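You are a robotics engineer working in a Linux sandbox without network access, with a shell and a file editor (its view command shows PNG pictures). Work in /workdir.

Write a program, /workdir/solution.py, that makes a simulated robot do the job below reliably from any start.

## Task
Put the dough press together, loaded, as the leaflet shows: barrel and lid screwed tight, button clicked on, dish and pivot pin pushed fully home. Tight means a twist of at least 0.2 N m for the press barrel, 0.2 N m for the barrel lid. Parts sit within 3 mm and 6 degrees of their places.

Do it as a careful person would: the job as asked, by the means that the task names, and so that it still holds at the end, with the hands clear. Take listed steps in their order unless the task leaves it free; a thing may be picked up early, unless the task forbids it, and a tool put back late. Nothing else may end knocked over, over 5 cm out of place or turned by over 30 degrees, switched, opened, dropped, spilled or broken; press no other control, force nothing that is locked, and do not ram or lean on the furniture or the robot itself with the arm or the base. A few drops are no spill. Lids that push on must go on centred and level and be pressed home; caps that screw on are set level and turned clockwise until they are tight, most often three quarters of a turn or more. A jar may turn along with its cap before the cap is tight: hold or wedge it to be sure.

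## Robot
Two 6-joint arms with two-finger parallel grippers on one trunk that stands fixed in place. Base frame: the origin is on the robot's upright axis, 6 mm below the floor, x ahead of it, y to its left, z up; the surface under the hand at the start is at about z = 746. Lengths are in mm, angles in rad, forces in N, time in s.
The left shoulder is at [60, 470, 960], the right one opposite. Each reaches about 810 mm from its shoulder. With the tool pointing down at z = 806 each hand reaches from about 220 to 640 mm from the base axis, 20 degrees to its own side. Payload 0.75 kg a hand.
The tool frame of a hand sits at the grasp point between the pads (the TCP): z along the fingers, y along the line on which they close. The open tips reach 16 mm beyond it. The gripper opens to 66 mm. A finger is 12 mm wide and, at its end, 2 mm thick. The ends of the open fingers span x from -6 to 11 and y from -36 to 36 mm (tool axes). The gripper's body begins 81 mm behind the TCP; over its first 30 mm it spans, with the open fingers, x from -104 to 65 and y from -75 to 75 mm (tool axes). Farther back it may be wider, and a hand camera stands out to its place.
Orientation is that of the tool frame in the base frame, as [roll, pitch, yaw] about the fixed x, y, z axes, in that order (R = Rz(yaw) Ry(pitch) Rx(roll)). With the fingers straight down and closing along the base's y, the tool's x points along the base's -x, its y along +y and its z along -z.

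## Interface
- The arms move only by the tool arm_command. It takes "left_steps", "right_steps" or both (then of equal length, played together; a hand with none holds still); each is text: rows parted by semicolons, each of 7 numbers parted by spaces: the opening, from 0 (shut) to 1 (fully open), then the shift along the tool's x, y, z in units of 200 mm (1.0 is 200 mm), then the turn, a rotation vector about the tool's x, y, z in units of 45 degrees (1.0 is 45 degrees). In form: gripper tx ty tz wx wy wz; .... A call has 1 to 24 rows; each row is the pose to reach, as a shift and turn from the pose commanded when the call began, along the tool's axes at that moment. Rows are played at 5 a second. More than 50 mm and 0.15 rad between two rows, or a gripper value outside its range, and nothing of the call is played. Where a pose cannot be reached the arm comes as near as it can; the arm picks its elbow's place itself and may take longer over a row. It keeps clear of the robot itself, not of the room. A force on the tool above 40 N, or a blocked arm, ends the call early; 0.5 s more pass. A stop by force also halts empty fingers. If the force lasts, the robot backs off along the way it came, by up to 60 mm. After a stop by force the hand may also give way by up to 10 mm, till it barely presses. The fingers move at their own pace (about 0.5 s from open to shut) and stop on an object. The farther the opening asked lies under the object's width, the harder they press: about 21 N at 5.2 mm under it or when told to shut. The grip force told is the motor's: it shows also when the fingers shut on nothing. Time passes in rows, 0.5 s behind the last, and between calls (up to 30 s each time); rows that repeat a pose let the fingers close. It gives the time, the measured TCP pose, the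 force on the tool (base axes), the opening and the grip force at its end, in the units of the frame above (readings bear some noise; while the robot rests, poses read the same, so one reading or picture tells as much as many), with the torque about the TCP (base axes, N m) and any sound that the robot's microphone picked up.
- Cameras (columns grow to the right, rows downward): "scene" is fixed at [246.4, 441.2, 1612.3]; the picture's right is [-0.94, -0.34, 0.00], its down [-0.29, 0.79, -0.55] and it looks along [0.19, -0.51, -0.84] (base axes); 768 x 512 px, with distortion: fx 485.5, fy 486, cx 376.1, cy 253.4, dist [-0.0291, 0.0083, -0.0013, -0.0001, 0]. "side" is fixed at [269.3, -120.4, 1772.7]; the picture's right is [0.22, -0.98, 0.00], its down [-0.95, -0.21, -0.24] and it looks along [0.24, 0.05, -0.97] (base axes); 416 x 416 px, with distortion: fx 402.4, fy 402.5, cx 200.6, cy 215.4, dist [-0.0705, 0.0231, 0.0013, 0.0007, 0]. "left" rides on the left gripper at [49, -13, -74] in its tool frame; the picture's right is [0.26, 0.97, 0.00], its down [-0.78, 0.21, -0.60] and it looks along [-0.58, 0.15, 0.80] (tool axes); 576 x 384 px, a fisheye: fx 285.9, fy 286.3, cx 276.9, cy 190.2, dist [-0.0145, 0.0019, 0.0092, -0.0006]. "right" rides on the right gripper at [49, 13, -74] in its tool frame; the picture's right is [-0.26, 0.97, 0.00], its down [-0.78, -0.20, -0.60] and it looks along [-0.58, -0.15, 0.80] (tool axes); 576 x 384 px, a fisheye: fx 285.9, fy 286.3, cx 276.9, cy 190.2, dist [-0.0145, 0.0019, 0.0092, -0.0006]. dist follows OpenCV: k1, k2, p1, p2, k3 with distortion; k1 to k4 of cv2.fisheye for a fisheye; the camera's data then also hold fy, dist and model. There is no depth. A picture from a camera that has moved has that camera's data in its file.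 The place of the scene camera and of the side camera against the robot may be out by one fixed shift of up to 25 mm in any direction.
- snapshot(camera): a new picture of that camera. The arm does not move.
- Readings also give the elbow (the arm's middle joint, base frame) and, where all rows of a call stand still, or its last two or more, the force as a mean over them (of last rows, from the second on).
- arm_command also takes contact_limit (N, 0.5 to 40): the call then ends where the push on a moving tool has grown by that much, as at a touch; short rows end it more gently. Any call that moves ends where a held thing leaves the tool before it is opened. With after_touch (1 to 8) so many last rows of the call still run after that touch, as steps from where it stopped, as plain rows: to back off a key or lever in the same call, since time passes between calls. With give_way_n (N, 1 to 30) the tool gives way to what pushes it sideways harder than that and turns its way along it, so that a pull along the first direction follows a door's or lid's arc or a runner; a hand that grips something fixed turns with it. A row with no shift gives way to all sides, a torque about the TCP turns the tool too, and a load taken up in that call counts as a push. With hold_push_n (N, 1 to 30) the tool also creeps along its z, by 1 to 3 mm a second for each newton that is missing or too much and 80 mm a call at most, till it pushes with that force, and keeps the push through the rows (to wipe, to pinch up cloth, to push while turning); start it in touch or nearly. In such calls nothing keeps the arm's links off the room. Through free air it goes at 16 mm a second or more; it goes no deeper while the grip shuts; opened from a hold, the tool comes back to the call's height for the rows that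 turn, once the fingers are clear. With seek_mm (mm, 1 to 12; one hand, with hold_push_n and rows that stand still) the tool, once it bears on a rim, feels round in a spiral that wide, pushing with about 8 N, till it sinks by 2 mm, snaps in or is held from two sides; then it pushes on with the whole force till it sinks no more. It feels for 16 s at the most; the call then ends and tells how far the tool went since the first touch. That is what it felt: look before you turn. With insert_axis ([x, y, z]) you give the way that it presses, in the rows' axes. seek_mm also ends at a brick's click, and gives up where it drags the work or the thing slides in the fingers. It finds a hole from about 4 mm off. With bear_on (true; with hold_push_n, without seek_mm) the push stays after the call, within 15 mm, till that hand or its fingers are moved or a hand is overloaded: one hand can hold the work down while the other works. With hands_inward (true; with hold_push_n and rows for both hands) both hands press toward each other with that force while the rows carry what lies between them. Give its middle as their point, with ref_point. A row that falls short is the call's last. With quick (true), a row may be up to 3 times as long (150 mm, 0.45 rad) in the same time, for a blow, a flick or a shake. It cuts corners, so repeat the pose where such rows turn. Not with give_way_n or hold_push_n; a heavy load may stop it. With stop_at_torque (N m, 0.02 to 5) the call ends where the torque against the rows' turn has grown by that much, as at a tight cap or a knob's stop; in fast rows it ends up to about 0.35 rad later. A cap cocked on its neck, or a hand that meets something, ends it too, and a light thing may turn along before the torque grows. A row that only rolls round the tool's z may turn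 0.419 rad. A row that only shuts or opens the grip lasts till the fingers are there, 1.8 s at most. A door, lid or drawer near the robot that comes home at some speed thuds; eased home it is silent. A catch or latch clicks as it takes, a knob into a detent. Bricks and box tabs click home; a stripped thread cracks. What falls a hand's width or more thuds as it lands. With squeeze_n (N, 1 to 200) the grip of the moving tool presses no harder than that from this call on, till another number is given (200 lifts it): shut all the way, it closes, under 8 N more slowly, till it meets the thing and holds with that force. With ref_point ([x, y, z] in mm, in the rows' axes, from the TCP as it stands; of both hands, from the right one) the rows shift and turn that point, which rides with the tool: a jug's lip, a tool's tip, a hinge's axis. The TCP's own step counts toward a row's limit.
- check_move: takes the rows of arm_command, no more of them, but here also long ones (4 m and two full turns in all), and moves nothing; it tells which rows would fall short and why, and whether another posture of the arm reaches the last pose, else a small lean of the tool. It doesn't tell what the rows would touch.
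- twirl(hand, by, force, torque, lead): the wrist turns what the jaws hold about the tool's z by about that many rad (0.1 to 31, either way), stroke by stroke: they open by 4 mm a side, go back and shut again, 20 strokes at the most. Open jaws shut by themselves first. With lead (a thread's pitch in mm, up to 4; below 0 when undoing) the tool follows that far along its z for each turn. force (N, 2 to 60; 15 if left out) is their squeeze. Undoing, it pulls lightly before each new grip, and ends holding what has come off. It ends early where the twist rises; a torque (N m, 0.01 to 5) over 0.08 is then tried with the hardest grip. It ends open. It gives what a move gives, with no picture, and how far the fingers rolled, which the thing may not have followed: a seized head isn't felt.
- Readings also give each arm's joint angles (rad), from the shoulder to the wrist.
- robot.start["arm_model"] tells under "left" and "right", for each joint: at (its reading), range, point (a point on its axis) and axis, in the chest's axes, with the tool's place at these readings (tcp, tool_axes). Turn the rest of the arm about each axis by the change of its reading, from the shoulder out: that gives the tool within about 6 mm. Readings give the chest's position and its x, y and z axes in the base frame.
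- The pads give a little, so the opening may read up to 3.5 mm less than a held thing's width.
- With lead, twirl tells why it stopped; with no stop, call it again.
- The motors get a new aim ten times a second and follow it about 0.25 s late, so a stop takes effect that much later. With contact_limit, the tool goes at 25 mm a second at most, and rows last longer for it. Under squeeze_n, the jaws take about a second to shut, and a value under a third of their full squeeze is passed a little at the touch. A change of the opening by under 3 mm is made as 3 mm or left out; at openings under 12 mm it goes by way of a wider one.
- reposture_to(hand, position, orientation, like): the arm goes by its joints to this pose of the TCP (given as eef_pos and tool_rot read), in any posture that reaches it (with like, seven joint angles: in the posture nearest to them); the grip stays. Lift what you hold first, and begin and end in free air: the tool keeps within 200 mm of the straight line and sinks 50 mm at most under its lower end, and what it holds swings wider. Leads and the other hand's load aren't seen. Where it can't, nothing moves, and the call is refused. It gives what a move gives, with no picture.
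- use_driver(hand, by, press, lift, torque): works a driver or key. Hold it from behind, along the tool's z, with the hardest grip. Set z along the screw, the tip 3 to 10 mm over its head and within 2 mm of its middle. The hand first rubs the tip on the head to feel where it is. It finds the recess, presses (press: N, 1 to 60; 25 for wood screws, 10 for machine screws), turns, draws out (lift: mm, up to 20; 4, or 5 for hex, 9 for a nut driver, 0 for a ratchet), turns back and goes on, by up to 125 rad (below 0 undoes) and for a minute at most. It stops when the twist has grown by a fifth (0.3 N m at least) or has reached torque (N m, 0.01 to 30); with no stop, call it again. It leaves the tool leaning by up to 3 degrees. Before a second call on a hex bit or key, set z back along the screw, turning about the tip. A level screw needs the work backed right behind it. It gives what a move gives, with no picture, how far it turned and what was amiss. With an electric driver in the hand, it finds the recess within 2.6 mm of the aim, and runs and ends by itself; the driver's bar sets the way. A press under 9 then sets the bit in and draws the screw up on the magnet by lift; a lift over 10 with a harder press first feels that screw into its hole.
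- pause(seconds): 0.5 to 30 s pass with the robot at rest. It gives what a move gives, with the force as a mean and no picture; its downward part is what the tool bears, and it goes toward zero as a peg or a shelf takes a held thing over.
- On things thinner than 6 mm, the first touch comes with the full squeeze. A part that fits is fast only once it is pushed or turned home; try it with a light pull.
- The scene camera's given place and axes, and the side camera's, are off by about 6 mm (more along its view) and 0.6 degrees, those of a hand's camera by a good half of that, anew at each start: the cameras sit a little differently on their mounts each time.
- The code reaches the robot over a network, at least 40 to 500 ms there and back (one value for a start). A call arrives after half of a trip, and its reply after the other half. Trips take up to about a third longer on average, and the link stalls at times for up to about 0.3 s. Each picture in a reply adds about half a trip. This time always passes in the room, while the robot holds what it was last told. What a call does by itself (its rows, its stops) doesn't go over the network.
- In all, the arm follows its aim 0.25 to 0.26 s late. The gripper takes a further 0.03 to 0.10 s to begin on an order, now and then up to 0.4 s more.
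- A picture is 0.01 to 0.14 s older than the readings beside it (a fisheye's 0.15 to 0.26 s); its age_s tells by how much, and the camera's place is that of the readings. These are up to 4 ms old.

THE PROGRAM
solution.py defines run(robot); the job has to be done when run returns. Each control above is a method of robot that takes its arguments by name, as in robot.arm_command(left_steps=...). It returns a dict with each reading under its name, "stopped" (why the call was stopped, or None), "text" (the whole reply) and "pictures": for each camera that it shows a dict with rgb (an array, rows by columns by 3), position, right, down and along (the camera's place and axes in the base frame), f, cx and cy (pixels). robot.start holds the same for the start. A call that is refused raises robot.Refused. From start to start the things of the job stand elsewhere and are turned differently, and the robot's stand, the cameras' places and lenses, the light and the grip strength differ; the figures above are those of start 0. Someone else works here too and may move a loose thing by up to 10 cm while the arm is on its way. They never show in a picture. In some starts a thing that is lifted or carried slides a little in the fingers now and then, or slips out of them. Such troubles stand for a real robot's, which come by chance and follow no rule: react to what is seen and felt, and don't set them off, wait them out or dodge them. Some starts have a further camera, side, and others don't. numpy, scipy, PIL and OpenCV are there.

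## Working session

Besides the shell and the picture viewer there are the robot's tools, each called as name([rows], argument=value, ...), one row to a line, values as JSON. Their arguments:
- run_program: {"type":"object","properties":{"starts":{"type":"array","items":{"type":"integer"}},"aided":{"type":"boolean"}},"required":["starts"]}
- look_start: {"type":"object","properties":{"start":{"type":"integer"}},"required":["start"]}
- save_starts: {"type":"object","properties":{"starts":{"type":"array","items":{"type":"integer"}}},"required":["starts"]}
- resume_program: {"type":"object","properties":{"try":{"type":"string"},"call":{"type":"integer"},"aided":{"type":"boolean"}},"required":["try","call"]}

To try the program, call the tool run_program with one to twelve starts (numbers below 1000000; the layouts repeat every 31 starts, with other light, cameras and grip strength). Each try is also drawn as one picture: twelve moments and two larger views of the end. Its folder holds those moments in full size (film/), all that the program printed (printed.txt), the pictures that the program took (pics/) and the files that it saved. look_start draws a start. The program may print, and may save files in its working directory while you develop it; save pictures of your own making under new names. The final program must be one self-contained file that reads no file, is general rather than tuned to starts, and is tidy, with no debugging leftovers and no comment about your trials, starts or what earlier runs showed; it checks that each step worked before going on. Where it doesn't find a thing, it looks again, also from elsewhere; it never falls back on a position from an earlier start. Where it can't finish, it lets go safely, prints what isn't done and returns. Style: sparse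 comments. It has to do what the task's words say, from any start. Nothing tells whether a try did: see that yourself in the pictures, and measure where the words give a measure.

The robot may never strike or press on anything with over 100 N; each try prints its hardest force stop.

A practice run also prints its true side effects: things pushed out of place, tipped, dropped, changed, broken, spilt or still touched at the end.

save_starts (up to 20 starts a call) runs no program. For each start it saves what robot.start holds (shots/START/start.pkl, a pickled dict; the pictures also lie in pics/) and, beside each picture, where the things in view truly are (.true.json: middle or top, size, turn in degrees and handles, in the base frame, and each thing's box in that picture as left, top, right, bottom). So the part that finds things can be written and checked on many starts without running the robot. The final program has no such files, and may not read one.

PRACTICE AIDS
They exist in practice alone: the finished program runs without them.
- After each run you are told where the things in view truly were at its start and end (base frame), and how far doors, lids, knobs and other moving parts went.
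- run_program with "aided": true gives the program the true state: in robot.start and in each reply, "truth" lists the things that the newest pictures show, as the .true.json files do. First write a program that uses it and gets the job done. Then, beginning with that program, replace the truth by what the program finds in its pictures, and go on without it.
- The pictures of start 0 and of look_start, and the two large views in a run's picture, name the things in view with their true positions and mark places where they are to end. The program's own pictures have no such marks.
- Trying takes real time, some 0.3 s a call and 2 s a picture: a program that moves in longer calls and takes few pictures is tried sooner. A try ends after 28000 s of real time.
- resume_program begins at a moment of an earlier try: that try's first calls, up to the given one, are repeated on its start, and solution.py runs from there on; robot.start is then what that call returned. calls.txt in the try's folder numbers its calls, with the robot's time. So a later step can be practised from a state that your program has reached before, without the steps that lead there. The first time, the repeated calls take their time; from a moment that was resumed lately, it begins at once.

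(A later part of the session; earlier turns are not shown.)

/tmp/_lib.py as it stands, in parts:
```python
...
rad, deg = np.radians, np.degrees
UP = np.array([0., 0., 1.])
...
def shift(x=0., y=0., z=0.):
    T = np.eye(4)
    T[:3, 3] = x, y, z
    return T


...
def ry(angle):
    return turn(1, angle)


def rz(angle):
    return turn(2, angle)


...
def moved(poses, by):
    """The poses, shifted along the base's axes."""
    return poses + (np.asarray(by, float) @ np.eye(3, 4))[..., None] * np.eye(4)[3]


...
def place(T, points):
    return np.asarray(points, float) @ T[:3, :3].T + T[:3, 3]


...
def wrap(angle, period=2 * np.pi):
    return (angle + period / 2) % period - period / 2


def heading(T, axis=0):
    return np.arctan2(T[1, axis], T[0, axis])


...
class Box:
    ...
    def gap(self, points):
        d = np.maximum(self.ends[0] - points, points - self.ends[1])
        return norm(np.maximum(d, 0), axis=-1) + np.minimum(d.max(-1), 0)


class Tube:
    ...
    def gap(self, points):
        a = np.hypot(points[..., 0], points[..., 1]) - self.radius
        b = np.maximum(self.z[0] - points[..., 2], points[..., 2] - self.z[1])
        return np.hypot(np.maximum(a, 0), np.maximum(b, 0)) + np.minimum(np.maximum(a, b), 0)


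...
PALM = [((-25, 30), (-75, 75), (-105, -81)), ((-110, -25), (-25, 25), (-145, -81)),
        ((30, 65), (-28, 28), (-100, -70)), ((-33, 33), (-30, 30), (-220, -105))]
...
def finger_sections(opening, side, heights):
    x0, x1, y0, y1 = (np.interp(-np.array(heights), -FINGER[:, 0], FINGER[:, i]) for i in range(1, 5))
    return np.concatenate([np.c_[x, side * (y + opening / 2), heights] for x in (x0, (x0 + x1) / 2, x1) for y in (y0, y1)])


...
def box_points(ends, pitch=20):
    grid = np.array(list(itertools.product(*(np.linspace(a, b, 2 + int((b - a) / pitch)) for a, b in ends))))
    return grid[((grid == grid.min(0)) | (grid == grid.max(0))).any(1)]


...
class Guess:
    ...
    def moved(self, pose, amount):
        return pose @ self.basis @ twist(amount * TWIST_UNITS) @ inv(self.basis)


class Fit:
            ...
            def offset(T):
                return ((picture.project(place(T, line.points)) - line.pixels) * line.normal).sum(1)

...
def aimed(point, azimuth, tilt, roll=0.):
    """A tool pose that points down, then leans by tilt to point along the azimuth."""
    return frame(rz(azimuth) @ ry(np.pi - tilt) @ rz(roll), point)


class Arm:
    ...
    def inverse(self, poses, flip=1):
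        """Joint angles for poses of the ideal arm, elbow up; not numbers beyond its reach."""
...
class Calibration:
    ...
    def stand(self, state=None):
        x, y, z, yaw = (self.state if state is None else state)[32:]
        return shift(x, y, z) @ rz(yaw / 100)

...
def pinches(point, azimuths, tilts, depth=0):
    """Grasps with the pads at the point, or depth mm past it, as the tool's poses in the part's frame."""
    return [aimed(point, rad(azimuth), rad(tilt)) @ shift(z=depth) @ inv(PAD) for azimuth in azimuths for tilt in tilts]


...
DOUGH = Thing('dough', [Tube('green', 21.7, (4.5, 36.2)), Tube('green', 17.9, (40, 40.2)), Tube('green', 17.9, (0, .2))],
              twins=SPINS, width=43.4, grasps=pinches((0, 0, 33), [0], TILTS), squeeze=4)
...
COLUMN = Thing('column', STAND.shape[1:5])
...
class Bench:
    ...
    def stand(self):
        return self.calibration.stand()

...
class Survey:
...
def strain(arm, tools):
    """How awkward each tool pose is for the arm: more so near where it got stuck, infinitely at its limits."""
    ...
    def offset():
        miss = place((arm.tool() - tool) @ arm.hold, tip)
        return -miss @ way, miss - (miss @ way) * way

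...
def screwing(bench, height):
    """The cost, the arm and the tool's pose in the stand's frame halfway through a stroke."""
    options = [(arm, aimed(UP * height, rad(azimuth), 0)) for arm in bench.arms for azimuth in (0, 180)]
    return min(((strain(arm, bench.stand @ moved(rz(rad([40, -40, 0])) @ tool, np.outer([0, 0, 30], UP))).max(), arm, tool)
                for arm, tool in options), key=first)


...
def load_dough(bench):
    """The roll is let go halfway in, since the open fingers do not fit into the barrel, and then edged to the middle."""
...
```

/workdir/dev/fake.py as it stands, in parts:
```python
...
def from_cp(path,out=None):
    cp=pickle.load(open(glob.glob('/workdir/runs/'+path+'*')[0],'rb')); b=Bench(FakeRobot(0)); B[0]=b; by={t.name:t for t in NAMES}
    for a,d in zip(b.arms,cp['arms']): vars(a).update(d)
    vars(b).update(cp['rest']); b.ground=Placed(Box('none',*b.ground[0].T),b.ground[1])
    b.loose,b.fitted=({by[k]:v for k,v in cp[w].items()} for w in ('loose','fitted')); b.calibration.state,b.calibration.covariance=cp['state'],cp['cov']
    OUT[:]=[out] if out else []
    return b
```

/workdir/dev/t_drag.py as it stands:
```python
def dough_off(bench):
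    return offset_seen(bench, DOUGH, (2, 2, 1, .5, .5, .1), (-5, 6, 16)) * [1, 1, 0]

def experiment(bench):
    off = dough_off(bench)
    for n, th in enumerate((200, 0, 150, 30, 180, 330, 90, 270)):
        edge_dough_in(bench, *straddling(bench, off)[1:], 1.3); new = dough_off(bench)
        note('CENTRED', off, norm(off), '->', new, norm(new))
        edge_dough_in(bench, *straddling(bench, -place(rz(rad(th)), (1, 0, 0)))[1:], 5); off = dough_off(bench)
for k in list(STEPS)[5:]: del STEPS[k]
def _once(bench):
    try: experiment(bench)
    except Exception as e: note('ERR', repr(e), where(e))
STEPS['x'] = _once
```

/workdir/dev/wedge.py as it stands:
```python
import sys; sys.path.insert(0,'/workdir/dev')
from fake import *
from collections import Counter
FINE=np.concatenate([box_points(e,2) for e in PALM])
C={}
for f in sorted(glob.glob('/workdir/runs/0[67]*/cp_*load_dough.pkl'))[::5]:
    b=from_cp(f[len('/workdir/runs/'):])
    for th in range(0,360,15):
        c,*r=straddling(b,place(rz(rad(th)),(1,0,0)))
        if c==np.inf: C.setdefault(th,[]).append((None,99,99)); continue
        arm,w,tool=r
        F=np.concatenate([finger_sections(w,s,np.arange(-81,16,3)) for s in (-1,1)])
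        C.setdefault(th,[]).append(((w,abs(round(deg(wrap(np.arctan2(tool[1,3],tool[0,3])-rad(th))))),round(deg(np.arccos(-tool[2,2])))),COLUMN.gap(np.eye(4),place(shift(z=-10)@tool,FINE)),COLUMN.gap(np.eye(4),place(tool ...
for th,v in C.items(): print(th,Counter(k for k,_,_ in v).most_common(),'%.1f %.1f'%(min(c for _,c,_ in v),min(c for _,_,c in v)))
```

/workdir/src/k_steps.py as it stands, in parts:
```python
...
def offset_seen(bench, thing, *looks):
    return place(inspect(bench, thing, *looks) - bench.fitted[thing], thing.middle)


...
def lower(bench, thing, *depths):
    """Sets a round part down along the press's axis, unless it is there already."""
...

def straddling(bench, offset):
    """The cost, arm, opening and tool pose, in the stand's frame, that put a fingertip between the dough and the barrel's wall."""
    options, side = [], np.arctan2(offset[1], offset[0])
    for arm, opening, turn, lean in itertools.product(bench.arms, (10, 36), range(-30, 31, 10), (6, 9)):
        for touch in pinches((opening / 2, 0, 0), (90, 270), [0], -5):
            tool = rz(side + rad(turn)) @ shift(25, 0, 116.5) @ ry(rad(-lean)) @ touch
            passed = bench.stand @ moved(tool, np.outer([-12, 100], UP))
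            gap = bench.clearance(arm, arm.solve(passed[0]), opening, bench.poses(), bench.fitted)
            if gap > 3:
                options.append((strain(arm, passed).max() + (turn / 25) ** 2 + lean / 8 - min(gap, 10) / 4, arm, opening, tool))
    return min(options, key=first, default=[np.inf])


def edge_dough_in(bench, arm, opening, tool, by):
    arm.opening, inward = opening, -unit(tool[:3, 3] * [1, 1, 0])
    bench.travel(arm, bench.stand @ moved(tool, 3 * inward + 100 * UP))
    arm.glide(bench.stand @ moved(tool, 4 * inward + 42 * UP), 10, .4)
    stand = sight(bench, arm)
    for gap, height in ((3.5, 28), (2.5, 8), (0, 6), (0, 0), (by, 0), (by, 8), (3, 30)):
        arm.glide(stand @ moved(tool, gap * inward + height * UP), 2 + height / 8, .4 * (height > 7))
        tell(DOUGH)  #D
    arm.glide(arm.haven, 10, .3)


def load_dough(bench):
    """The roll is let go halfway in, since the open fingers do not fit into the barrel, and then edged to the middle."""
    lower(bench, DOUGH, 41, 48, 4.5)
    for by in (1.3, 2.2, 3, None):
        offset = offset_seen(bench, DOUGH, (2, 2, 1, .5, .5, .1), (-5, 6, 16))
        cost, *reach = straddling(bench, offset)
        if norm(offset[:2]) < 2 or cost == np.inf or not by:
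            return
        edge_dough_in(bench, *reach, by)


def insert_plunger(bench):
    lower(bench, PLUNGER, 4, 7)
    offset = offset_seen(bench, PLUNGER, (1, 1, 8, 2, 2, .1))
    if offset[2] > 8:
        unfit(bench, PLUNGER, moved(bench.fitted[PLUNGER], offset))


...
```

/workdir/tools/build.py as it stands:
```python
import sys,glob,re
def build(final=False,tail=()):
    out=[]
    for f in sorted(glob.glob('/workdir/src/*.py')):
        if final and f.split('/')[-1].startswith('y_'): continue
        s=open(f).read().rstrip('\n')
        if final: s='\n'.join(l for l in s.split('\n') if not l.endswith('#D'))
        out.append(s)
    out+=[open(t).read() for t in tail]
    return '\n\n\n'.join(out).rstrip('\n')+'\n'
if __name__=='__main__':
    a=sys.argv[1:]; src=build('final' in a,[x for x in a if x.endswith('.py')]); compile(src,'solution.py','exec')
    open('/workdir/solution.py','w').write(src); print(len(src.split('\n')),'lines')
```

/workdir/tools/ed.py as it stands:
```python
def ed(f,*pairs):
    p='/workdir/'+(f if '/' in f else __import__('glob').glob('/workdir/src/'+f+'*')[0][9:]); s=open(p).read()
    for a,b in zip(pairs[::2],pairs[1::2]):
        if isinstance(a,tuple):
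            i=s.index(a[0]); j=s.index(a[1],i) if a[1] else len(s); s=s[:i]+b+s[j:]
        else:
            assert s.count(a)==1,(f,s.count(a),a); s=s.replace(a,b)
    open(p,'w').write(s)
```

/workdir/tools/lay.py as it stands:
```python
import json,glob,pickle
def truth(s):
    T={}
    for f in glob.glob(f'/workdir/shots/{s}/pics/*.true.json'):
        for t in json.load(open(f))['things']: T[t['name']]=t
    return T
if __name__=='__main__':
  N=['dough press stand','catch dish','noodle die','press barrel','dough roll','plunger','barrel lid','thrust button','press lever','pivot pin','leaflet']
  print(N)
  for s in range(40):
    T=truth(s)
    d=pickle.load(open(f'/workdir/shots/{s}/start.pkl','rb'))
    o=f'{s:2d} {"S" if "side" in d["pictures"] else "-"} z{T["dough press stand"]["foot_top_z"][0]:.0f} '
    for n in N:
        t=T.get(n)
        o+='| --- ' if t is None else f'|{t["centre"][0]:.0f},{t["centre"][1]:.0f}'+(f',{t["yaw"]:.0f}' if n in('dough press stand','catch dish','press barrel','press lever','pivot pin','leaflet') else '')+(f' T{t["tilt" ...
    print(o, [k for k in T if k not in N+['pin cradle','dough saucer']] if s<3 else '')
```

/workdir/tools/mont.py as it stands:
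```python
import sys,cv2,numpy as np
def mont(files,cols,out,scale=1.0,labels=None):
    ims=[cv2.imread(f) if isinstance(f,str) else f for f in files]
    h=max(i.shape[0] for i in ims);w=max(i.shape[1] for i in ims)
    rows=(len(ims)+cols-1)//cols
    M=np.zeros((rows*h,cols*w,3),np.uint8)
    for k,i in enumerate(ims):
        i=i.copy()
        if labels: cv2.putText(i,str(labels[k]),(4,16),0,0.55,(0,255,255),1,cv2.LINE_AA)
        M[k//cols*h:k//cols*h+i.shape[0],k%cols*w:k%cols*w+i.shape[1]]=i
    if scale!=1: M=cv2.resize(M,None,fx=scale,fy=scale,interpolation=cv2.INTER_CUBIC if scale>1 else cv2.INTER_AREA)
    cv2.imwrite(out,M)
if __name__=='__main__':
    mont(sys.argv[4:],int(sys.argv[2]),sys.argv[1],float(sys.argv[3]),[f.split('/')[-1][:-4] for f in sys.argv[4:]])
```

```bash
cd /workdir && cat > dev/wedge2.py <<'EOF'
import sys; sys.path.insert(0,'/workdir/tools')
from L import *
RAIL=box_points(((-25,30),(-77,77),(-105,-73)),2); REST=np.concatenate([box_points(e,3) for e in PALM[1:]])
print('      ',np.arange(0,181,15))
for w,lean in ((12,6),(12,9),(12,13),(24,6),(36,6),(36,9)):
    F=np.concatenate([finger_sections(w,s,np.arange(-81,16,3)) for s in (-1,1)])
    for side in (90,270):
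        T=[rz(rad(th))@shift(25,0,116.5)@ry(rad(-lean))@pinches((w/2,0,0),[side],[0],-5)[0] for th in range(0,181,15)]
        print(w,lean,side,*[np.array([COLUMN.gap(np.eye(4),place(t,P)) for t in T]).round().astype(int) for P in (RAIL,REST,F)])
EOF
python3 dev/wedge2.py; ls runs/080_start146/film
```

```text
       [  0  15  30  45  60  75  90 105 120 135 150 165 180]
12 6 90 [ 4  3  3  6 18 27 32 27 18  5 -1 -2  3] [16  3 -1 -2 -3 -3 -2 -2 11 25 37 46 53] [ 2 -1 -2 10 21 30 34 32 32 32 34 39 44]
12 6 270 [ 4  3  3  4 15 24 30 24 15  3 -1 -2  3] [16 13 10  9  7  6  6  5 15 28 40 49 53] [ 2 -2 -2  5 14 23 27 25 25 27 31 38 44]
12 9 90 [ 6  5  5  7 18 27 32 27 18  5 -3 -3 -2] [19  8  1  0 -3 -2 -3 -2  6 20 32 41 48] [ 5  1  1  9 22 30 34 31 28 28 30 34 39]
12 9 270 [ 6  5  5  6 16 24 30 24 15  3 -3 -3 -2] [19 17 12 10  8  5  4  4  9 23 35 44 48] [ 5  0  1  2 16 23 27 24 23 23 26 33 39]
12 13 90 [10  8  9 10 18 27 32 27 18  5 -3 -3 -3] [24 14  6  1 -2 -2 -3 -2  0 13 25 34 40] [10  6  6  9 21 30 34 30 25 24 24 27 33]
12 13 270 [10  8  9  8 16 25 30 24 15  3 -3 -3 -3] [24 23 16 12  8  5  2  1  3 16 28 36 40] [10  5  4  3 14 22 27 23 19 19 21 27 33]
24 6 90 [ 4  3  3  6 18 27 32 27 18  6  4  4  9] [13  0 -1 -2 -3 -3 -2  2 17 31 43 52 59] [-8 -9  1  9 21 33 34 32 32 32 34 39 44]
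24 6 270 [ 4  3  3  4 15 24 30 24 15  3  4  3  9] [13 11 10  9  7  6  6  7 20 34 46 55 59] [ -8 -10  -3   3  15  26  27  25  25  27  31  38  44]
36 6 90 [ 4  3  3  6 18 27 32 27 18  9 10  9 15] [13  0 -1 -2 -3 -3 -2  8 23 37 49 58 60] [-12  -7  -3  12  27  33  34  32  32  32  34  39  44]
36 6 270 [ 4  3  3  4 15 24 30 24 15  7  8  9 15] [13 11 10  9  7  6  6 12 26 40 52 60 60] [-12 -12  -3   7  22  26  27  25  25  27  31  38  44]
36 9 90 [ 6  5  5  7 18 27 32 27 18  6  5  4 10] [13  2  1  0 -3 -2 -3  3 18 32 44 53 60] [-11  -7  -2   9  25  34  34  31  28  28  30  34  39]
36 9 270 [ 6  5  5  6 16 24 30 24 15  4  5  4 10] [13 13 12 10  8  5  6  7 21 35 47 55 60] [-11 -11  -4   4  19  27  27  24  23  23  26  33  39]
00_0s.png
01_45s.png
02_95s.png
03_166s.png
04_233s.png
05_357s.png
06_498s.png
07_755s.png
08_885s.png
09_1039s.png
10_1280s.png
11_1380s.png
```

```bash
cd /workdir && python3 - <<'EOF'
s=open('src/k_steps.py').read()
a,b=s.index('def straddling'),s.index('def edge_dough_in')
s=s[:a]+'''def straddling(bench, offset):
    """The cost, arm, opening and tool pose, in the stand's frame, that put a fingertip between the dough and the barrel's wall.

    Opening, lean and the camera's side keep the hand off the column.
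    """
    def option(arm, turn):
        side = np.arctan2(offset[1], offset[0]) + rad(turn)
        opening, lean = (12, 13) if abs(wrap(side)) < rad(52) else (36, 6)
        touch, = pinches((opening / 2, 0, 0), [270 if wrap(side) > 0 else 90], [0], -5)
        tool = rz(side) @ shift(25, 0, 116.5) @ ry(rad(-lean)) @ touch
        return strain(arm, bench.stand @ moved(tool, np.outer([0, 100], UP))).max() + (turn / 25) ** 2, arm, opening, tool

    return min((option(arm, turn) for arm in bench.arms for turn in range(-30, 31, 10)), key=first)


'''+s[b:]
open('src/k_steps.py','w').write(s)
EOF
sed -i 's/\[::5\]/[::2]/' dev/wedge.py; python3 dev/wedge.py; sed -i 's/(200, 0, 150, 30, 180, 330, 90, 270)/(165, 15, 150, 35, 200, 320, 70, 260, 300)/; s/\[1:\], 5)/[1:], 4.5)/' dev/t_drag.py; python3 tools/build.py dev/t_run.py dev/t_drag.py
```

```text
0 [((12, 8, 13), 34), ((12, 2, 13), 2), (None, 1)] 7.1 6.5
15 [((12, 8, 13), 36), (None, 1)] 6.6 5.0
30 [((12, 8, 13), 35), (None, 1), ((12, 18, 13), 1)] 6.3 2.7
45 [((12, 8, 13), 24), ((36, 5, 6), 10), ((12, 18, 13), 2), (None, 1)] -1.7 2.8
60 [((12, 18, 13), 17), ((36, 5, 6), 17), ((12, 28, 13), 1), (None, 1), ((36, 15, 6), 1)] -2.2 1.9
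75 [((36, 5, 6), 30), ((12, 38, 13), 6), (None, 1)] -3.2 2.8
90 [((36, 5, 6), 30), ((36, 15, 6), 3), ((36, 25, 6), 3), (None, 1)] -2.8 25.1
105 [((36, 5, 6), 35), (None, 1), ((36, 15, 6), 1)] 9.7 25.2
120 [((36, 5, 6), 34), ((36, 15, 6), 2), (None, 1)] 9.1 25.1
135 [((36, 5, 6), 34), ((36, 15, 6), 2), (None, 1)] 8.0 25.2
150 [((36, 5, 6), 34), ((36, 25, 6), 1), (None, 1), ((36, 35, 6), 1)] 8.0 25.2
165 [((36, 5, 6), 34), ((36, 25, 6), 2), (None, 1)] 10.3 38.4
180 [((36, 5, 6), 30), ((36, 15, 6), 6), (None, 1)] 12.5 41.2
195 [((36, 5, 6), 36), (None, 1)] 10.3 38.4
210 [((36, 5, 6), 36), ((36, 35, 6), 1)] 8.0 25.2
225 [((36, 5, 6), 36), ((36, 25, 6), 1)] 8.0 25.6
240 [((36, 5, 6), 34), ((36, 15, 6), 3)] 7.5 25.1
255 [((36, 5, 6), 35), ((36, 15, 6), 2)] -0.5 25.2
270 [((36, 5, 6), 35), ((36, 15, 6), 2)] -2.8 25.9
285 [((36, 5, 6), 33), ((36, 15, 6), 4)] -3.2 26.4
300 [((36, 5, 6), 23), ((12, 18, 13), 14)] -2.2 5.6
315 [((12, 8, 13), 19), ((36, 5, 6), 18)] -1.7 2.8
330 [((12, 8, 13), 36), ((36, 25, 6), 1)] -2.2 4.1
345 [((12, 8, 13), 36), (None, 1)] 6.6 5.0
2467 lines
```

resume_program(try="074_start146", call=466, aided=true)

```text
start 146: the program ran to its end; ended at 1410 s after 264 calls; force stops 0; side effects: none; picture: runs/081_start146/film.png
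truly, at the start (base frame, mm): dough press stand middle [486.0, 87.0, 841.0], turned 91.0 degrees; catch dish middle [377.0, 326.0, 747.0], turned -98.0 degrees; noodle die middle [270.0, 254.0, 746.0], turned 124.0 degrees; dough roll middle [505.0, 271.0, 763.0], turned -106.0 degrees; plunger middle [362.0, -61.0, 767.0], turned 121.0 degrees; press lever middle [519.0, -200.0, 750.0], turned -109.0 degrees; pivot pin middle [375.0, -186.0, 752.0], turned -129.0 degrees; press barrel middle [307.0, 105.0, 767.0], turned -83.0 degrees; barrel lid middle [264.0, -122.0, 748.0], turned -63.0 degrees; thrust button middle [377.0, 201.0, 747.0], turned -122.0 degrees; blue tiffin tin middle [492.0, -456.0, 759.0], turned -5.0 degrees; pink tray middle [286.0, -533.0, 753.0], turned -95.0 degrees; tiffin lid middle [477.0, -616.0, 752.0], turned -95.0 degrees; pin cradle middle [372.0, -185.0, 746.0], turned -128.0 degrees; dough saucer middle [505.0, 271.0, 745.0], turned -106.0 degrees
truly, at the end (base frame, mm): dough press stand middle [426.0, 89.0, 841.0], turned -41.0 degrees; catch dish middle [399.0, 91.0, 762.0], turned -41.0 degrees; dough roll middle [412.0, 106.0, 838.0], turned -140.0 degrees; plunger middle [387.0, -105.0, 767.0], turned 105.0 degrees; press lever middle [519.0, -200.0, 750.0], turned -109.0 degrees; pivot pin middle [375.0, -186.0, 752.0], turned -129.0 degrees; press barrel middle [413.0, 108.0, 839.0], turned -130.0 degrees; barrel lid middle [264.0, -122.0, 748.0], turned -63.0 degrees; thrust button middle [330.0, 267.0, 747.0], turned -2.0 degrees; blue tiffin tin middle [492.0, -456.0, 759.0], turned -5.0 degrees; folded teal t-shirt middle [484.0, 544.0, 768.0]; pink tray middle [286.0, -533.0, 753.0], turned -95.0 degrees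; folded grey t-shirt middle [478.0, 538.0, 748.0]; tiffin lid middle [477.0, -616.0, 752.0], turned -95.0 degrees; dough saucer middle [505.0, 271.0, 745.0], turned -106.0 degrees; pin cradle middle [372.0, -185.0, 746.0], turned -128.0 degrees
```

```bash
cd /workdir && R=runs/081_start146/out.txt; grep "CENTRED\|ERR\|STOP" $R | cut -c1-170; grep "TRUE stand" $R | cut -c1-60 | uniq -f1; grep "fit \['stand" $R | awk '{print $5}' | sort -n | head -3; grep glide $R | sed 's/.*F \[//; s/\].*//' | awk '{print $3}' | sort -n | tail -4;  grep glide $R | sed 's/.*miss \[//; s/\].*//' | awk '{print sqrt($1*$1+$2*$2+$3*$3)}' | sort -n | tail -4
```

```text
486 CENTRED [-2.77  1.9   0.  ] 3.36 -> [-0.75  0.29  0.  ] 0.81
512 CENTRED [-3.16  0.67  0.  ] 3.23 -> [-0.18 -0.18  0.  ] 0.25
546 CENTRED [2.42 0.67 0.  ] 2.51 -> [1.41 0.61 0.  ] 1.54
574 CENTRED [-1.08  1.15  0.  ] 1.58 -> [-0.53  0.63  0.  ] 0.82
604 CENTRED [1.27 1.81 0.  ] 2.21 -> [ 0.23 -0.18  0.  ] 0.29
630 CENTRED [-1.68 -0.59  0.  ] 1.78 -> [-1.6  -0.57  0.  ] 1.70
656 CENTRED [-0.62 -1.57  0.  ] 1.68 -> [-0.52 -1.29  0.  ] 1.39
686 CENTRED [0.38 2.33 0.  ] 2.36 -> [0.29 0.64 0.  ] 0.71
712 CENTRED [ 0.1  -1.58  0.  ] 1.58 -> [ 0.03 -0.31  0.  ] 0.31
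469 TRUE stand [412.3  107.53 738.  ] -41.00 tilt 0
0.80
0.80
0.83
4.3
4.4
4.4
4.7
2.5398
2.76489
2.9175
3.34048
```

```bash
cd /workdir && cat > dev/wedge3.py <<'EOF'
import sys; sys.path.insert(0,'/workdir/dev')
from fake import *
n=0
for f in sorted(glob.glob('/workdir/runs/0[5-7]*/cp_*load_dough.pkl')):
    try: b=from_cp(f[len('/workdir/runs/'):])
    except Exception as e: continue
    for a in b.arms: a.stops=[]
    c=np.array([straddling(b,place(rz(rad(th)),(1,0,0)))[0] for th in range(0,360,30)]); n+=1
    if c.max()>2.5: print(f[14:28],b.stand[:2,3],deg(heading(b.stand)).round(),c.round(1),screwing(b,145)[0],[a.inverse(b.stand@aimed((0,0,132),0,0)) for a in b.arms])
print(n)
EOF
python3 dev/wedge3.py
```

```text
052_start40/cp [378.41 -25.52] -86.0 [1.7 1.7 1.4 1.4 inf inf 2.  1.4 1.1 0.3 0.2 1.7] 0.07093451751925976 [array([-1.  ,  1.05,  0.45, -0.  ,  1.64,  0.5 ]), array([ 0.95,  0.77,  0.98, -0.  ,  1.39,  2.45])]
052_start43/cp [427.72  45.34] -107.0 [1.  0.8 0.9 inf inf 1.6 0.7 0.4 0.3 0.4 0.8 1.7] 0.25127881466868995 [array([-0.86,  0.85,  0.87, -0.  ,  1.42,  1.01]), array([0.95,  nan,  nan,  nan,  nan,  nan])]
052_start44/cp [420.93  47.79] -70.0 [0.7 0.7 0.9 inf 1.1 0.6 0.3 0.3 0.5 0.9 1.4 0.9] 0.15862410071017313 [array([-0.86,  0.81,  0.9 , -0.  ,  1.43,  0.36]), array([0.96,  nan,  nan,  nan,  nan,  nan])]
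054_start42/cp [396.83  -7.54] -68.0 [inf inf inf inf inf inf inf 3.  1.3 0.8 0.7 2.1] 0.6599540498267126 [array([-0.96,  1.  ,  0.59, -0.  ,  1.56,  0.22]), array([ 0.94,  0.91,  0.76, -0.  ,  1.48,  2.12])]
056_start71/cp [399.73  32.5 ] -79.0 [0.7 0.7 0.9 inf 1.1 0.6 0.3 0.3 0.4 0.7 1.3 0.9] 0.13061054878101508 [array([-0.91,  0.8 ,  0.92, -0.  ,  1.42,  0.47]), array([0.98,  nan,  nan,  nan,  nan,  nan])]
056_start73/cp [398.19  -9.49] -68.0 [inf inf inf inf inf inf inf 3.  1.2 0.7 0.7 2.1] 0.6165016885638193 [array([-0.96,  1.02,  0.54, -0.  ,  1.58,  0.23]), array([ 0.94,  0.91,  0.76, -0.  ,  1.47,  2.12])]
056_start74/cp [428.89  49.21] -109.0 [1.  0.7 0.8 inf inf 1.3 0.6 0.3 0.3 0.4 0.7 1.6] 0.20451000060175872 [array([-0.85,  0.84,  0.89, -0.  ,  1.41,  1.05]), array([0.95,  nan,  nan,  nan,  nan,  nan])]
056_start75/cp [422.    48.11] -62.0 [0.7 0.7 1.  2.5 1.  0.5 0.3 0.4 0.6 1.1 1.3 0.9] 0.1631427038956343 [array([-0.86,  0.81,  0.9 , -0.  ,  1.43,  0.23]), array([0.96,  nan,  nan,  nan,  nan,  nan])]
056_start93/cp [437.11  53.6 ] -61.0 [0.8 0.9 1.2 inf 1.3 0.7 0.4 0.5 0.8 1.6 1.6 1.1] 0.28388130564796454 [array([-0.83,  0.85,  0.85, -0.  ,  1.44,  0.24]), array([0.95,  nan,  nan,  nan,  nan,  nan])]
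060_start79/cp [419.22  50.89] -101.0 [0.8 0.6 0.8 inf 2.4 0.9 0.4 0.3 0.3 0.3 0.7 1.2] 0.11997866827624114 [array([-0.86,  0.8 ,  0.94, -0.  ,  1.41,  0.91]), array([0.97,  nan,  nan,  nan,  nan,  nan])]
061_start104/c [398.12  -8.99] -68.0 [inf inf inf inf inf inf inf 3.  1.3 0.8 0.7 2.1] 0.647712097345325 [array([-0.96,  1.02,  0.55, -0.  ,  1.57,  0.24]), array([ 0.94,  0.91,  0.76, -0.  ,  1.47,  2.13])]
061_start105/c [426.34  46.41] -109.0 [1.  0.7 0.8 inf inf 1.3 0.6 0.4 0.3 0.4 0.7 1.6] 0.21082270128203426 [array([-0.86,  0.85,  0.89, -0.  ,  1.41,  1.04]), array([0.95,  nan,  nan,  nan,  nan,  nan])]
061_start97/cp [397.58  30.62] -94.0 [0.6 0.6 0.7 inf 1.1 0.5 0.3 0.2 0.2 0.3 0.7 0.9] 0.09200985976090847 [array([-0.92,  0.82,  0.95, -0.  ,  1.38,  0.72]), array([0.98,  nan,  nan,  nan,  nan,  nan])]
070_start133/c [369.5  -28.84] -99.0 [1.3 1.1 1.6 0.8 1.1 2.6 1.3 0.9 1.6 0.5 0.2 1.5] 0.05875721323557878 [array([-1.02,  1.03,  0.5 , -0.  ,  1.62,  0.72]), array([ 0.96,  0.74,  1.05, -0.  ,  1.36,  2.69])]
070_start135/c [397.29  -5.87] -71.0 [inf inf inf inf inf inf inf inf 1.6 0.9 0.8 2.2] 0.7610536278447277 [array([-0.95,  0.99,  0.6 , -0.  ,  1.55,  0.29]), array([ 0.94,  0.92,  0.74, -0.  ,  1.49,  2.18])]
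071_start134/c [391.97  26.75] -74.0 [0.7 0.7 0.9 2.5 1.  0.5 0.3 0.3 0.4 0.8 1.3 0.9] 0.1250820133913232 [array([-0.93,  0.8 ,  0.92, -0.  ,  1.42,  0.36]), array([0.98,  nan,  nan,  nan,  nan,  nan])]
072_start134/c [392.54  26.57] -74.0 [0.7 0.7 0.9 2.6 1.  0.5 0.3 0.3 0.4 0.8 1.3 0.9] 0.1343120261871556 [array([-0.93,  0.81,  0.92, -0.  ,  1.42,  0.36]), array([0.98,  nan,  nan,  nan,  nan,  nan])]
073_start134/c [391.72  25.2 ] -73.0 [0.7 0.7 0.9 2.6 1.1 0.6 0.3 0.3 0.5 0.9 1.4 0.9] 0.15227261377877815 [array([-0.93,  0.81,  0.91, -0.  ,  1.43,  0.34]), array([0.98,  nan,  nan,  nan,  nan,  nan])]
074_start143/c [385.65   0.42] -37.0 [1.1 1.5 1.4 2.5 1.  0.7 0.7 1.2 0.8 0.7 0.9 1.1] 0.5919270006223633 [array([-0.96,  0.91,  0.77,  0.  ,  1.46, -0.33]), array([ 0.97,  0.91,  0.76, -0.  ,  1.46,  1.6 ])]
122
```

```bash
cd /workdir && python3 - <<'EOF'
import sys; sys.path.insert(0,'tools')
from ed import ed
ed('k_', '''    def option(arm, turn):
        side = np.arctan2(offset[1], offset[0]) + rad(turn)
        opening, lean = (12, 13) if abs(wrap(side)) < rad(52) else (36, 6)
        touch, = pinches((opening / 2, 0, 0), [270 if wrap(side) > 0 else 90], [0], -5)
        tool = rz(side) @ shift(25, 0, 116.5) @ ry(rad(-lean)) @ touch
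        return strain(arm, bench.stand @ moved(tool, np.outer([0, 100], UP))).max() + (turn / 25) ** 2, arm, opening, tool

    return min((option(arm, turn) for arm in bench.arms for turn in range(-30, 31, 10)), key=first)
''', '''    def option(arm, turn, righted):
        side = wrap(np.arctan2(offset[1], offset[0]) + rad(turn))
        opening, lean = (12, 13 - righted / 2) if abs(side) < rad(52) else (36, 6 - righted)
        touch, = pinches((opening / 2, 0, 0), [270 if side > 0 else 90], [0], -5)
        tool = rz(side) @ shift(25, 0, 116.5) @ ry(rad(-lean)) @ touch
        cost = strain(arm, bench.stand @ moved(tool, np.outer([0, 100], UP))).max()
        return cost + (turn / 25) ** 2 + righted / 4, arm, opening, tool

    return min(itertools.starmap(option, itertools.product(bench.arms, range(-50, 51, 10), (0, 3, 6))), key=first)
''')
EOF
python3 dev/wedge3.py | cut -c1-110; python3 dev/wedge.py | cut -c1-150
```

```text
052_start40/cp [378.41 -25.52] -86.0 [1.7 1.7 1.4 1.4 3.8 3.6 2.  1.4 1.1 0.3 0.2 1.7] 0.07093451751925976 [ar
052_start43/cp [427.72  45.34] -107.0 [1.  0.8 0.9 3.3 4.4 1.6 0.7 0.4 0.3 0.4 0.8 1.7] 0.25127881466868995 [a
052_start44/cp [420.93  47.79] -70.0 [0.7 0.7 0.9 3.3 1.1 0.6 0.3 0.3 0.5 0.9 1.4 0.9] 0.15862410071017313 [ar
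054_start42/cp [396.83  -7.54] -68.0 [inf inf inf inf 3.8 2.2 1.5 1.6 1.3 0.8 0.7 2.1] 0.6599540498267126 [arr
056_start71/cp [399.73  32.5 ] -79.0 [0.7 0.7 0.9 3.3 1.1 0.6 0.3 0.3 0.4 0.7 1.3 0.9] 0.13061054878101508 [ar
056_start73/cp [398.19  -9.49] -68.0 [inf inf inf inf 4.  2.3 1.6 1.8 1.2 0.7 0.7 2.1] 0.6165016885638193 [arr
056_start74/cp [428.89  49.21] -109.0 [1.  0.7 0.8 3.2 3.7 1.3 0.6 0.3 0.3 0.4 0.7 1.6] 0.20451000060175872 [a
056_start75/cp [422.    48.11] -62.0 [0.7 0.7 1.  2.5 1.  0.5 0.3 0.4 0.6 1.1 1.3 0.9] 0.1631427038956343 [arr
056_start93/cp [437.11  53.6 ] -61.0 [0.8 0.9 1.2 3.6 1.3 0.7 0.4 0.5 0.8 1.6 1.6 1.1] 0.28388130564796454 [ar
060_start79/cp [419.22  50.89] -101.0 [0.8 0.6 0.8 3.2 2.4 0.9 0.4 0.3 0.3 0.3 0.7 1.2] 0.11997866827624114 [a
061_start104/c [398.12  -8.99] -68.0 [inf inf inf inf 4.  2.3 1.6 1.8 1.3 0.8 0.7 2.1] 0.647712097345325 [arra
061_start105/c [426.34  46.41] -109.0 [1.  0.7 0.8 3.2 3.7 1.3 0.6 0.4 0.3 0.4 0.7 1.6] 0.21082270128203426 [a
061_start97/cp [397.58  30.62] -94.0 [0.6 0.6 0.7 3.1 1.1 0.5 0.3 0.2 0.2 0.3 0.7 0.9] 0.09200985976090847 [ar
070_start133/c [369.5  -28.84] -99.0 [1.3 1.1 1.6 0.8 1.1 2.6 1.3 0.9 1.6 0.5 0.2 1.5] 0.05875721323557878 [ar
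070_start135/c [397.29  -5.87] -71.0 [inf inf inf inf 3.9 2.2 1.4 1.5 1.6 0.9 0.8 2.2] 0.7610536278447277 [arr
071_start134/c [391.97  26.75] -74.0 [0.7 0.7 0.9 2.5 1.  0.5 0.3 0.3 0.4 0.8 1.3 0.9] 0.1250820133913232 [arr
072_start134/c [392.54  26.57] -74.0 [0.7 0.7 0.9 2.6 1.  0.5 0.3 0.3 0.4 0.8 1.3 0.9] 0.1343120261871556 [arr
073_start134/c [391.72  25.2 ] -73.0 [0.7 0.7 0.9 2.6 1.1 0.6 0.3 0.3 0.5 0.9 1.4 0.9] 0.15227261377877815 [ar
122
0 [((12, 8, 13), 34), ((12, 2, 13), 2), (None, 1)] 7.1 6.5
15 [((12, 8, 13), 36), (None, 1)] 6.6 5.0
30 [((12, 8, 13), 35), (None, 1), ((12, 18, 13), 1)] 6.3 2.7
45 [((12, 8, 13), 24), ((36, 5, 6), 10), ((12, 18, 13), 2), (None, 1)] -1.7 2.8
60 [((12, 18, 13), 17), ((36, 5, 6), 17), ((12, 28, 13), 1), (None, 1), ((36, 15, 6), 1)] -2.2 1.9
75 [((36, 5, 6), 30), ((12, 38, 13), 6), (None, 1)] -3.2 2.8
90 [((36, 5, 6), 30), ((36, 15, 6), 3), ((36, 25, 6), 2), (None, 1), ((36, 5, 3), 1)] -2.8 25.1
105 [((36, 5, 6), 35), ((36, 45, 0), 1), ((36, 15, 6), 1)] 9.7 25.2
120 [((36, 5, 6), 34), ((36, 15, 6), 2), ((36, 25, 0), 1)] 9.1 25.1
135 [((36, 5, 6), 34), ((36, 15, 6), 2), ((36, 15, 0), 1)] 8.0 25.2
150 [((36, 5, 6), 34), ((36, 25, 6), 1), ((36, 5, 0), 1), ((36, 35, 6), 1)] 8.0 25.2
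165 [((36, 5, 6), 34), ((36, 25, 6), 2), ((36, 5, 3), 1)] 10.3 38.4
180 [((36, 5, 6), 30), ((36, 15, 6), 6), ((36, 5, 3), 1)] 12.5 41.2
195 [((36, 5, 6), 36), ((36, 5, 3), 1)] 10.3 38.4
210 [((36, 5, 6), 36), ((36, 5, 3), 1)] 8.0 31.0
225 [((36, 5, 6), 36), ((36, 25, 6), 1)] 8.0 25.6
240 [((36, 5, 6), 34), ((36, 15, 6), 3)] 7.5 25.1
255 [((36, 5, 6), 35), ((36, 15, 6), 2)] -0.5 25.2
270 [((36, 5, 6), 35), ((36, 15, 6), 2)] -2.8 25.9
285 [((36, 5, 6), 33), ((36, 15, 6), 3), ((36, 5, 3), 1)] -3.2 25.3
300 [((36, 5, 6), 23), ((12, 18, 13), 14)] -2.2 5.6
315 [((12, 8, 13), 19), ((36, 5, 6), 18)] -1.7 2.8
330 [((12, 8, 13), 36), ((36, 25, 6), 1)] -2.2 4.1
345 [((12, 8, 13), 36), ((36, 35, 6), 1)] -1.7 5.0
```

```bash
cd /workdir && python3 - <<'EOF'
s=open('src/k_steps.py').read()
a,b=s.index('def load_dough'),s.index('def insert_plunger')
s=s[:a]+'''def load_dough(bench):
    """The roll is let go halfway in, since the open fingers do not fit into the barrel, and then edged to the middle."""
    def aside():
        return offset_seen(bench, DOUGH, (2, 2, 1.5, .5, .5, .1), (-5, 6, 16))[:2]

    lower(bench, DOUGH, 41, 48, 4.5)
    offset = aside()
    for by in (1.3, 2.2, 3):
        cost, *reach = straddling(bench, offset)
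        if norm(offset) > 2 and cost < np.inf:
            edge_dough_in(bench, *reach, by)
            offset = aside()
    if norm(offset) > 2.9:
        print("Not done: centring the dough, which lies against the barrel's wall.")


'''+s[b:]
open('src/k_steps.py','w').write(s)
EOF
sed -i 's/^V=.*/V=[(DOUGH.shape,(2,2,1.5,.5,.5,.1),0)]/; s/^for k in (2,3,4).*/print(np.sort(R[:,0,3]).round(2)[:12])/' dev/dough3.py; python3 dev/dough3.py '074*,070*,067*,062*'; python3 dev/plan_all.py 9; python3 tools/build.py final; python3 dev/lint.py; python3 tools/build.py dev/t_run.py
```

```text
47
[[-0.4  -0.19  1.33  0.76  1.98]]
[[0.47 0.48 0.61 0.09 0.88]]
[0.53 0.56 0.6  0.64 0.65 0.66 0.68 0.68 0.68 0.69 0.69 0.7 ]
9 ok 6+16s sim 730 [368 -24 -98] S S . dis(l-0 0.1) die(l-22 0.3) <bar bar(l45 0.8) ~bar bar(l-135 0.8) dou(l-12 0.2) plu(l-12 0.2) lid(r-12 0.2) but(l-22 0.2) lev(r15 0.5) pin(r-12 0.3)
2287 lines
def run
undefined []
unused in hit {'shrink', 'eye'}
unused in edges {'step', 'eye'}
unused in edges {'eye'}
unused in edges {'eye'}
attrs never read set()
long lines 0 140
['        print("Not done: centring the dough, which lies against the barrel\'s wall.")', '        print(f\'Gave up because {trouble}. Not done: {", ".join(left)}.\')']
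119 # edges(eye, step) gives points on visible edges, with tangents and outward directions.
120 # hit(eye, rays, shrink) gives the ray parameter of the first hit; gap(points) a distance.
337 # Cross-sections of a finger in the tool frame: z, x from, x to, y from, y to (y beyond its pad).
606 # Rough masses along the arm: the link that carries each, its place there, its weight in N.
889 # The stand's origin lies on the table under the ring, with the column towards +x.
1170 # What each thing shows from above as it lies on the table, in the order in which they are sought.
1329 # N m that a shoulder can still raise
1581 # Offsets from the seat, in the stand's frame: where the part is brought to, where it meets the press, where it is let go.
2009 # It is too heavy to lift: shut fingers tow it by its ring, or turn it by a push near a corner.
2015 # Points on the base's sides, and the inward direction there.
2156 # bearing down would brake the stand
2456 lines
```

```bash
cd /workdir && python3 - <<'EOF'
import sys; sys.path.insert(0,'tools')
from ed import ed
ed('g_', "[Tube('green', 21.7, (4.5, 36.2)), Tube('green', 17.9, (40, 40.2)), Tube('green', 17.9, (0, .2))]", "[Tube('green', 21.9, (4.5, 36.2)), Tube('green', 18, (40, 40.2)), Tube('green', 18, (0, .2))]")
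EOF
python3 dev/dough3.py '074*,070*,067*,062*'; sed -n '/^def straddling/,/^def insert_plunger/p' src/k_steps.py; python3 dev/plan_all.py 9; python3 tools/build.py dev/t_run.py
```

```text
47
[[-0.33 -0.18  0.74  0.78  1.99]]
[[0.47 0.44 0.57 0.09 0.88]]
[0.55 0.58 0.59 0.62 0.67 0.68 0.68 0.69 0.7  0.71 0.72 0.73]
def straddling(bench, offset):
    """The cost, arm, opening and tool pose, in the stand's frame, that put a fingertip between the dough and the barrel's wall.

    Opening, lean and the camera's side keep the hand off the column.
    """
    def option(arm, turn, righted):
        side = wrap(np.arctan2(offset[1], offset[0]) + rad(turn))
        opening, lean = (12, 13 - righted / 2) if abs(side) < rad(52) else (36, 6 - righted)
        touch, = pinches((opening / 2, 0, 0), [270 if side > 0 else 90], [0], -5)
        tool = rz(side) @ shift(25, 0, 116.5) @ ry(rad(-lean)) @ touch
        cost = strain(arm, bench.stand @ moved(tool, np.outer([0, 100], UP))).max()
        return cost + (turn / 25) ** 2 + righted / 4, arm, opening, tool

    return min(itertools.starmap(option, itertools.product(bench.arms, range(-50, 51, 10), (0, 3, 6))), key=first)


def edge_dough_in(bench, arm, opening, tool, by):
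    arm.opening, inward = opening, -unit(tool[:3, 3] * [1, 1, 0])
    bench.travel(arm, bench.stand @ moved(tool, 3 * inward + 100 * UP))
    arm.glide(bench.stand @ moved(tool, 4 * inward + 42 * UP), 10, .4)
    stand = sight(bench, arm)
    for gap, height in ((3.5, 28), (2.5, 8), (0, 6), (0, 0), (by, 0), (by, 8), (3, 30)):
        arm.glide(stand @ moved(tool, gap * inward + height * UP), 2 + height / 8, .4 * (height > 7))
        tell(DOUGH)  #D
    arm.glide(arm.haven, 10, .3)


def load_dough(bench):
    """The roll is let go halfway in, since the open fingers do not fit into the barrel, and then edged to the middle."""
    def aside():
        return offset_seen(bench, DOUGH, (2, 2, 1.5, .5, .5, .1), (-5, 6, 16))[:2]

    lower(bench, DOUGH, 41, 48, 4.5)
    offset = aside()
    for by in (1.3, 2.2, 3):
        cost, *reach = straddling(bench, offset)
        if norm(offset) > 2 and cost < np.inf:
            edge_dough_in(bench, *reach, by)
            offset = aside()
    if norm(offset) > 2.9:
        print("Not done: centring the dough, which lies against the barrel's wall.")


def insert_plunger(bench):
9 ok 6+15s sim 730 [368 -24 -98] S S . dis(l-0 0.1) die(l-22 0.3) <bar bar(l45 0.8) ~bar bar(l-135 0.8) dou(l-12 0.2) plu(l-12 0.2) lid(r-12 0.2) but(l-22 0.2) lev(r15 0.5) pin(r-12 0.3)
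2456 lines
```

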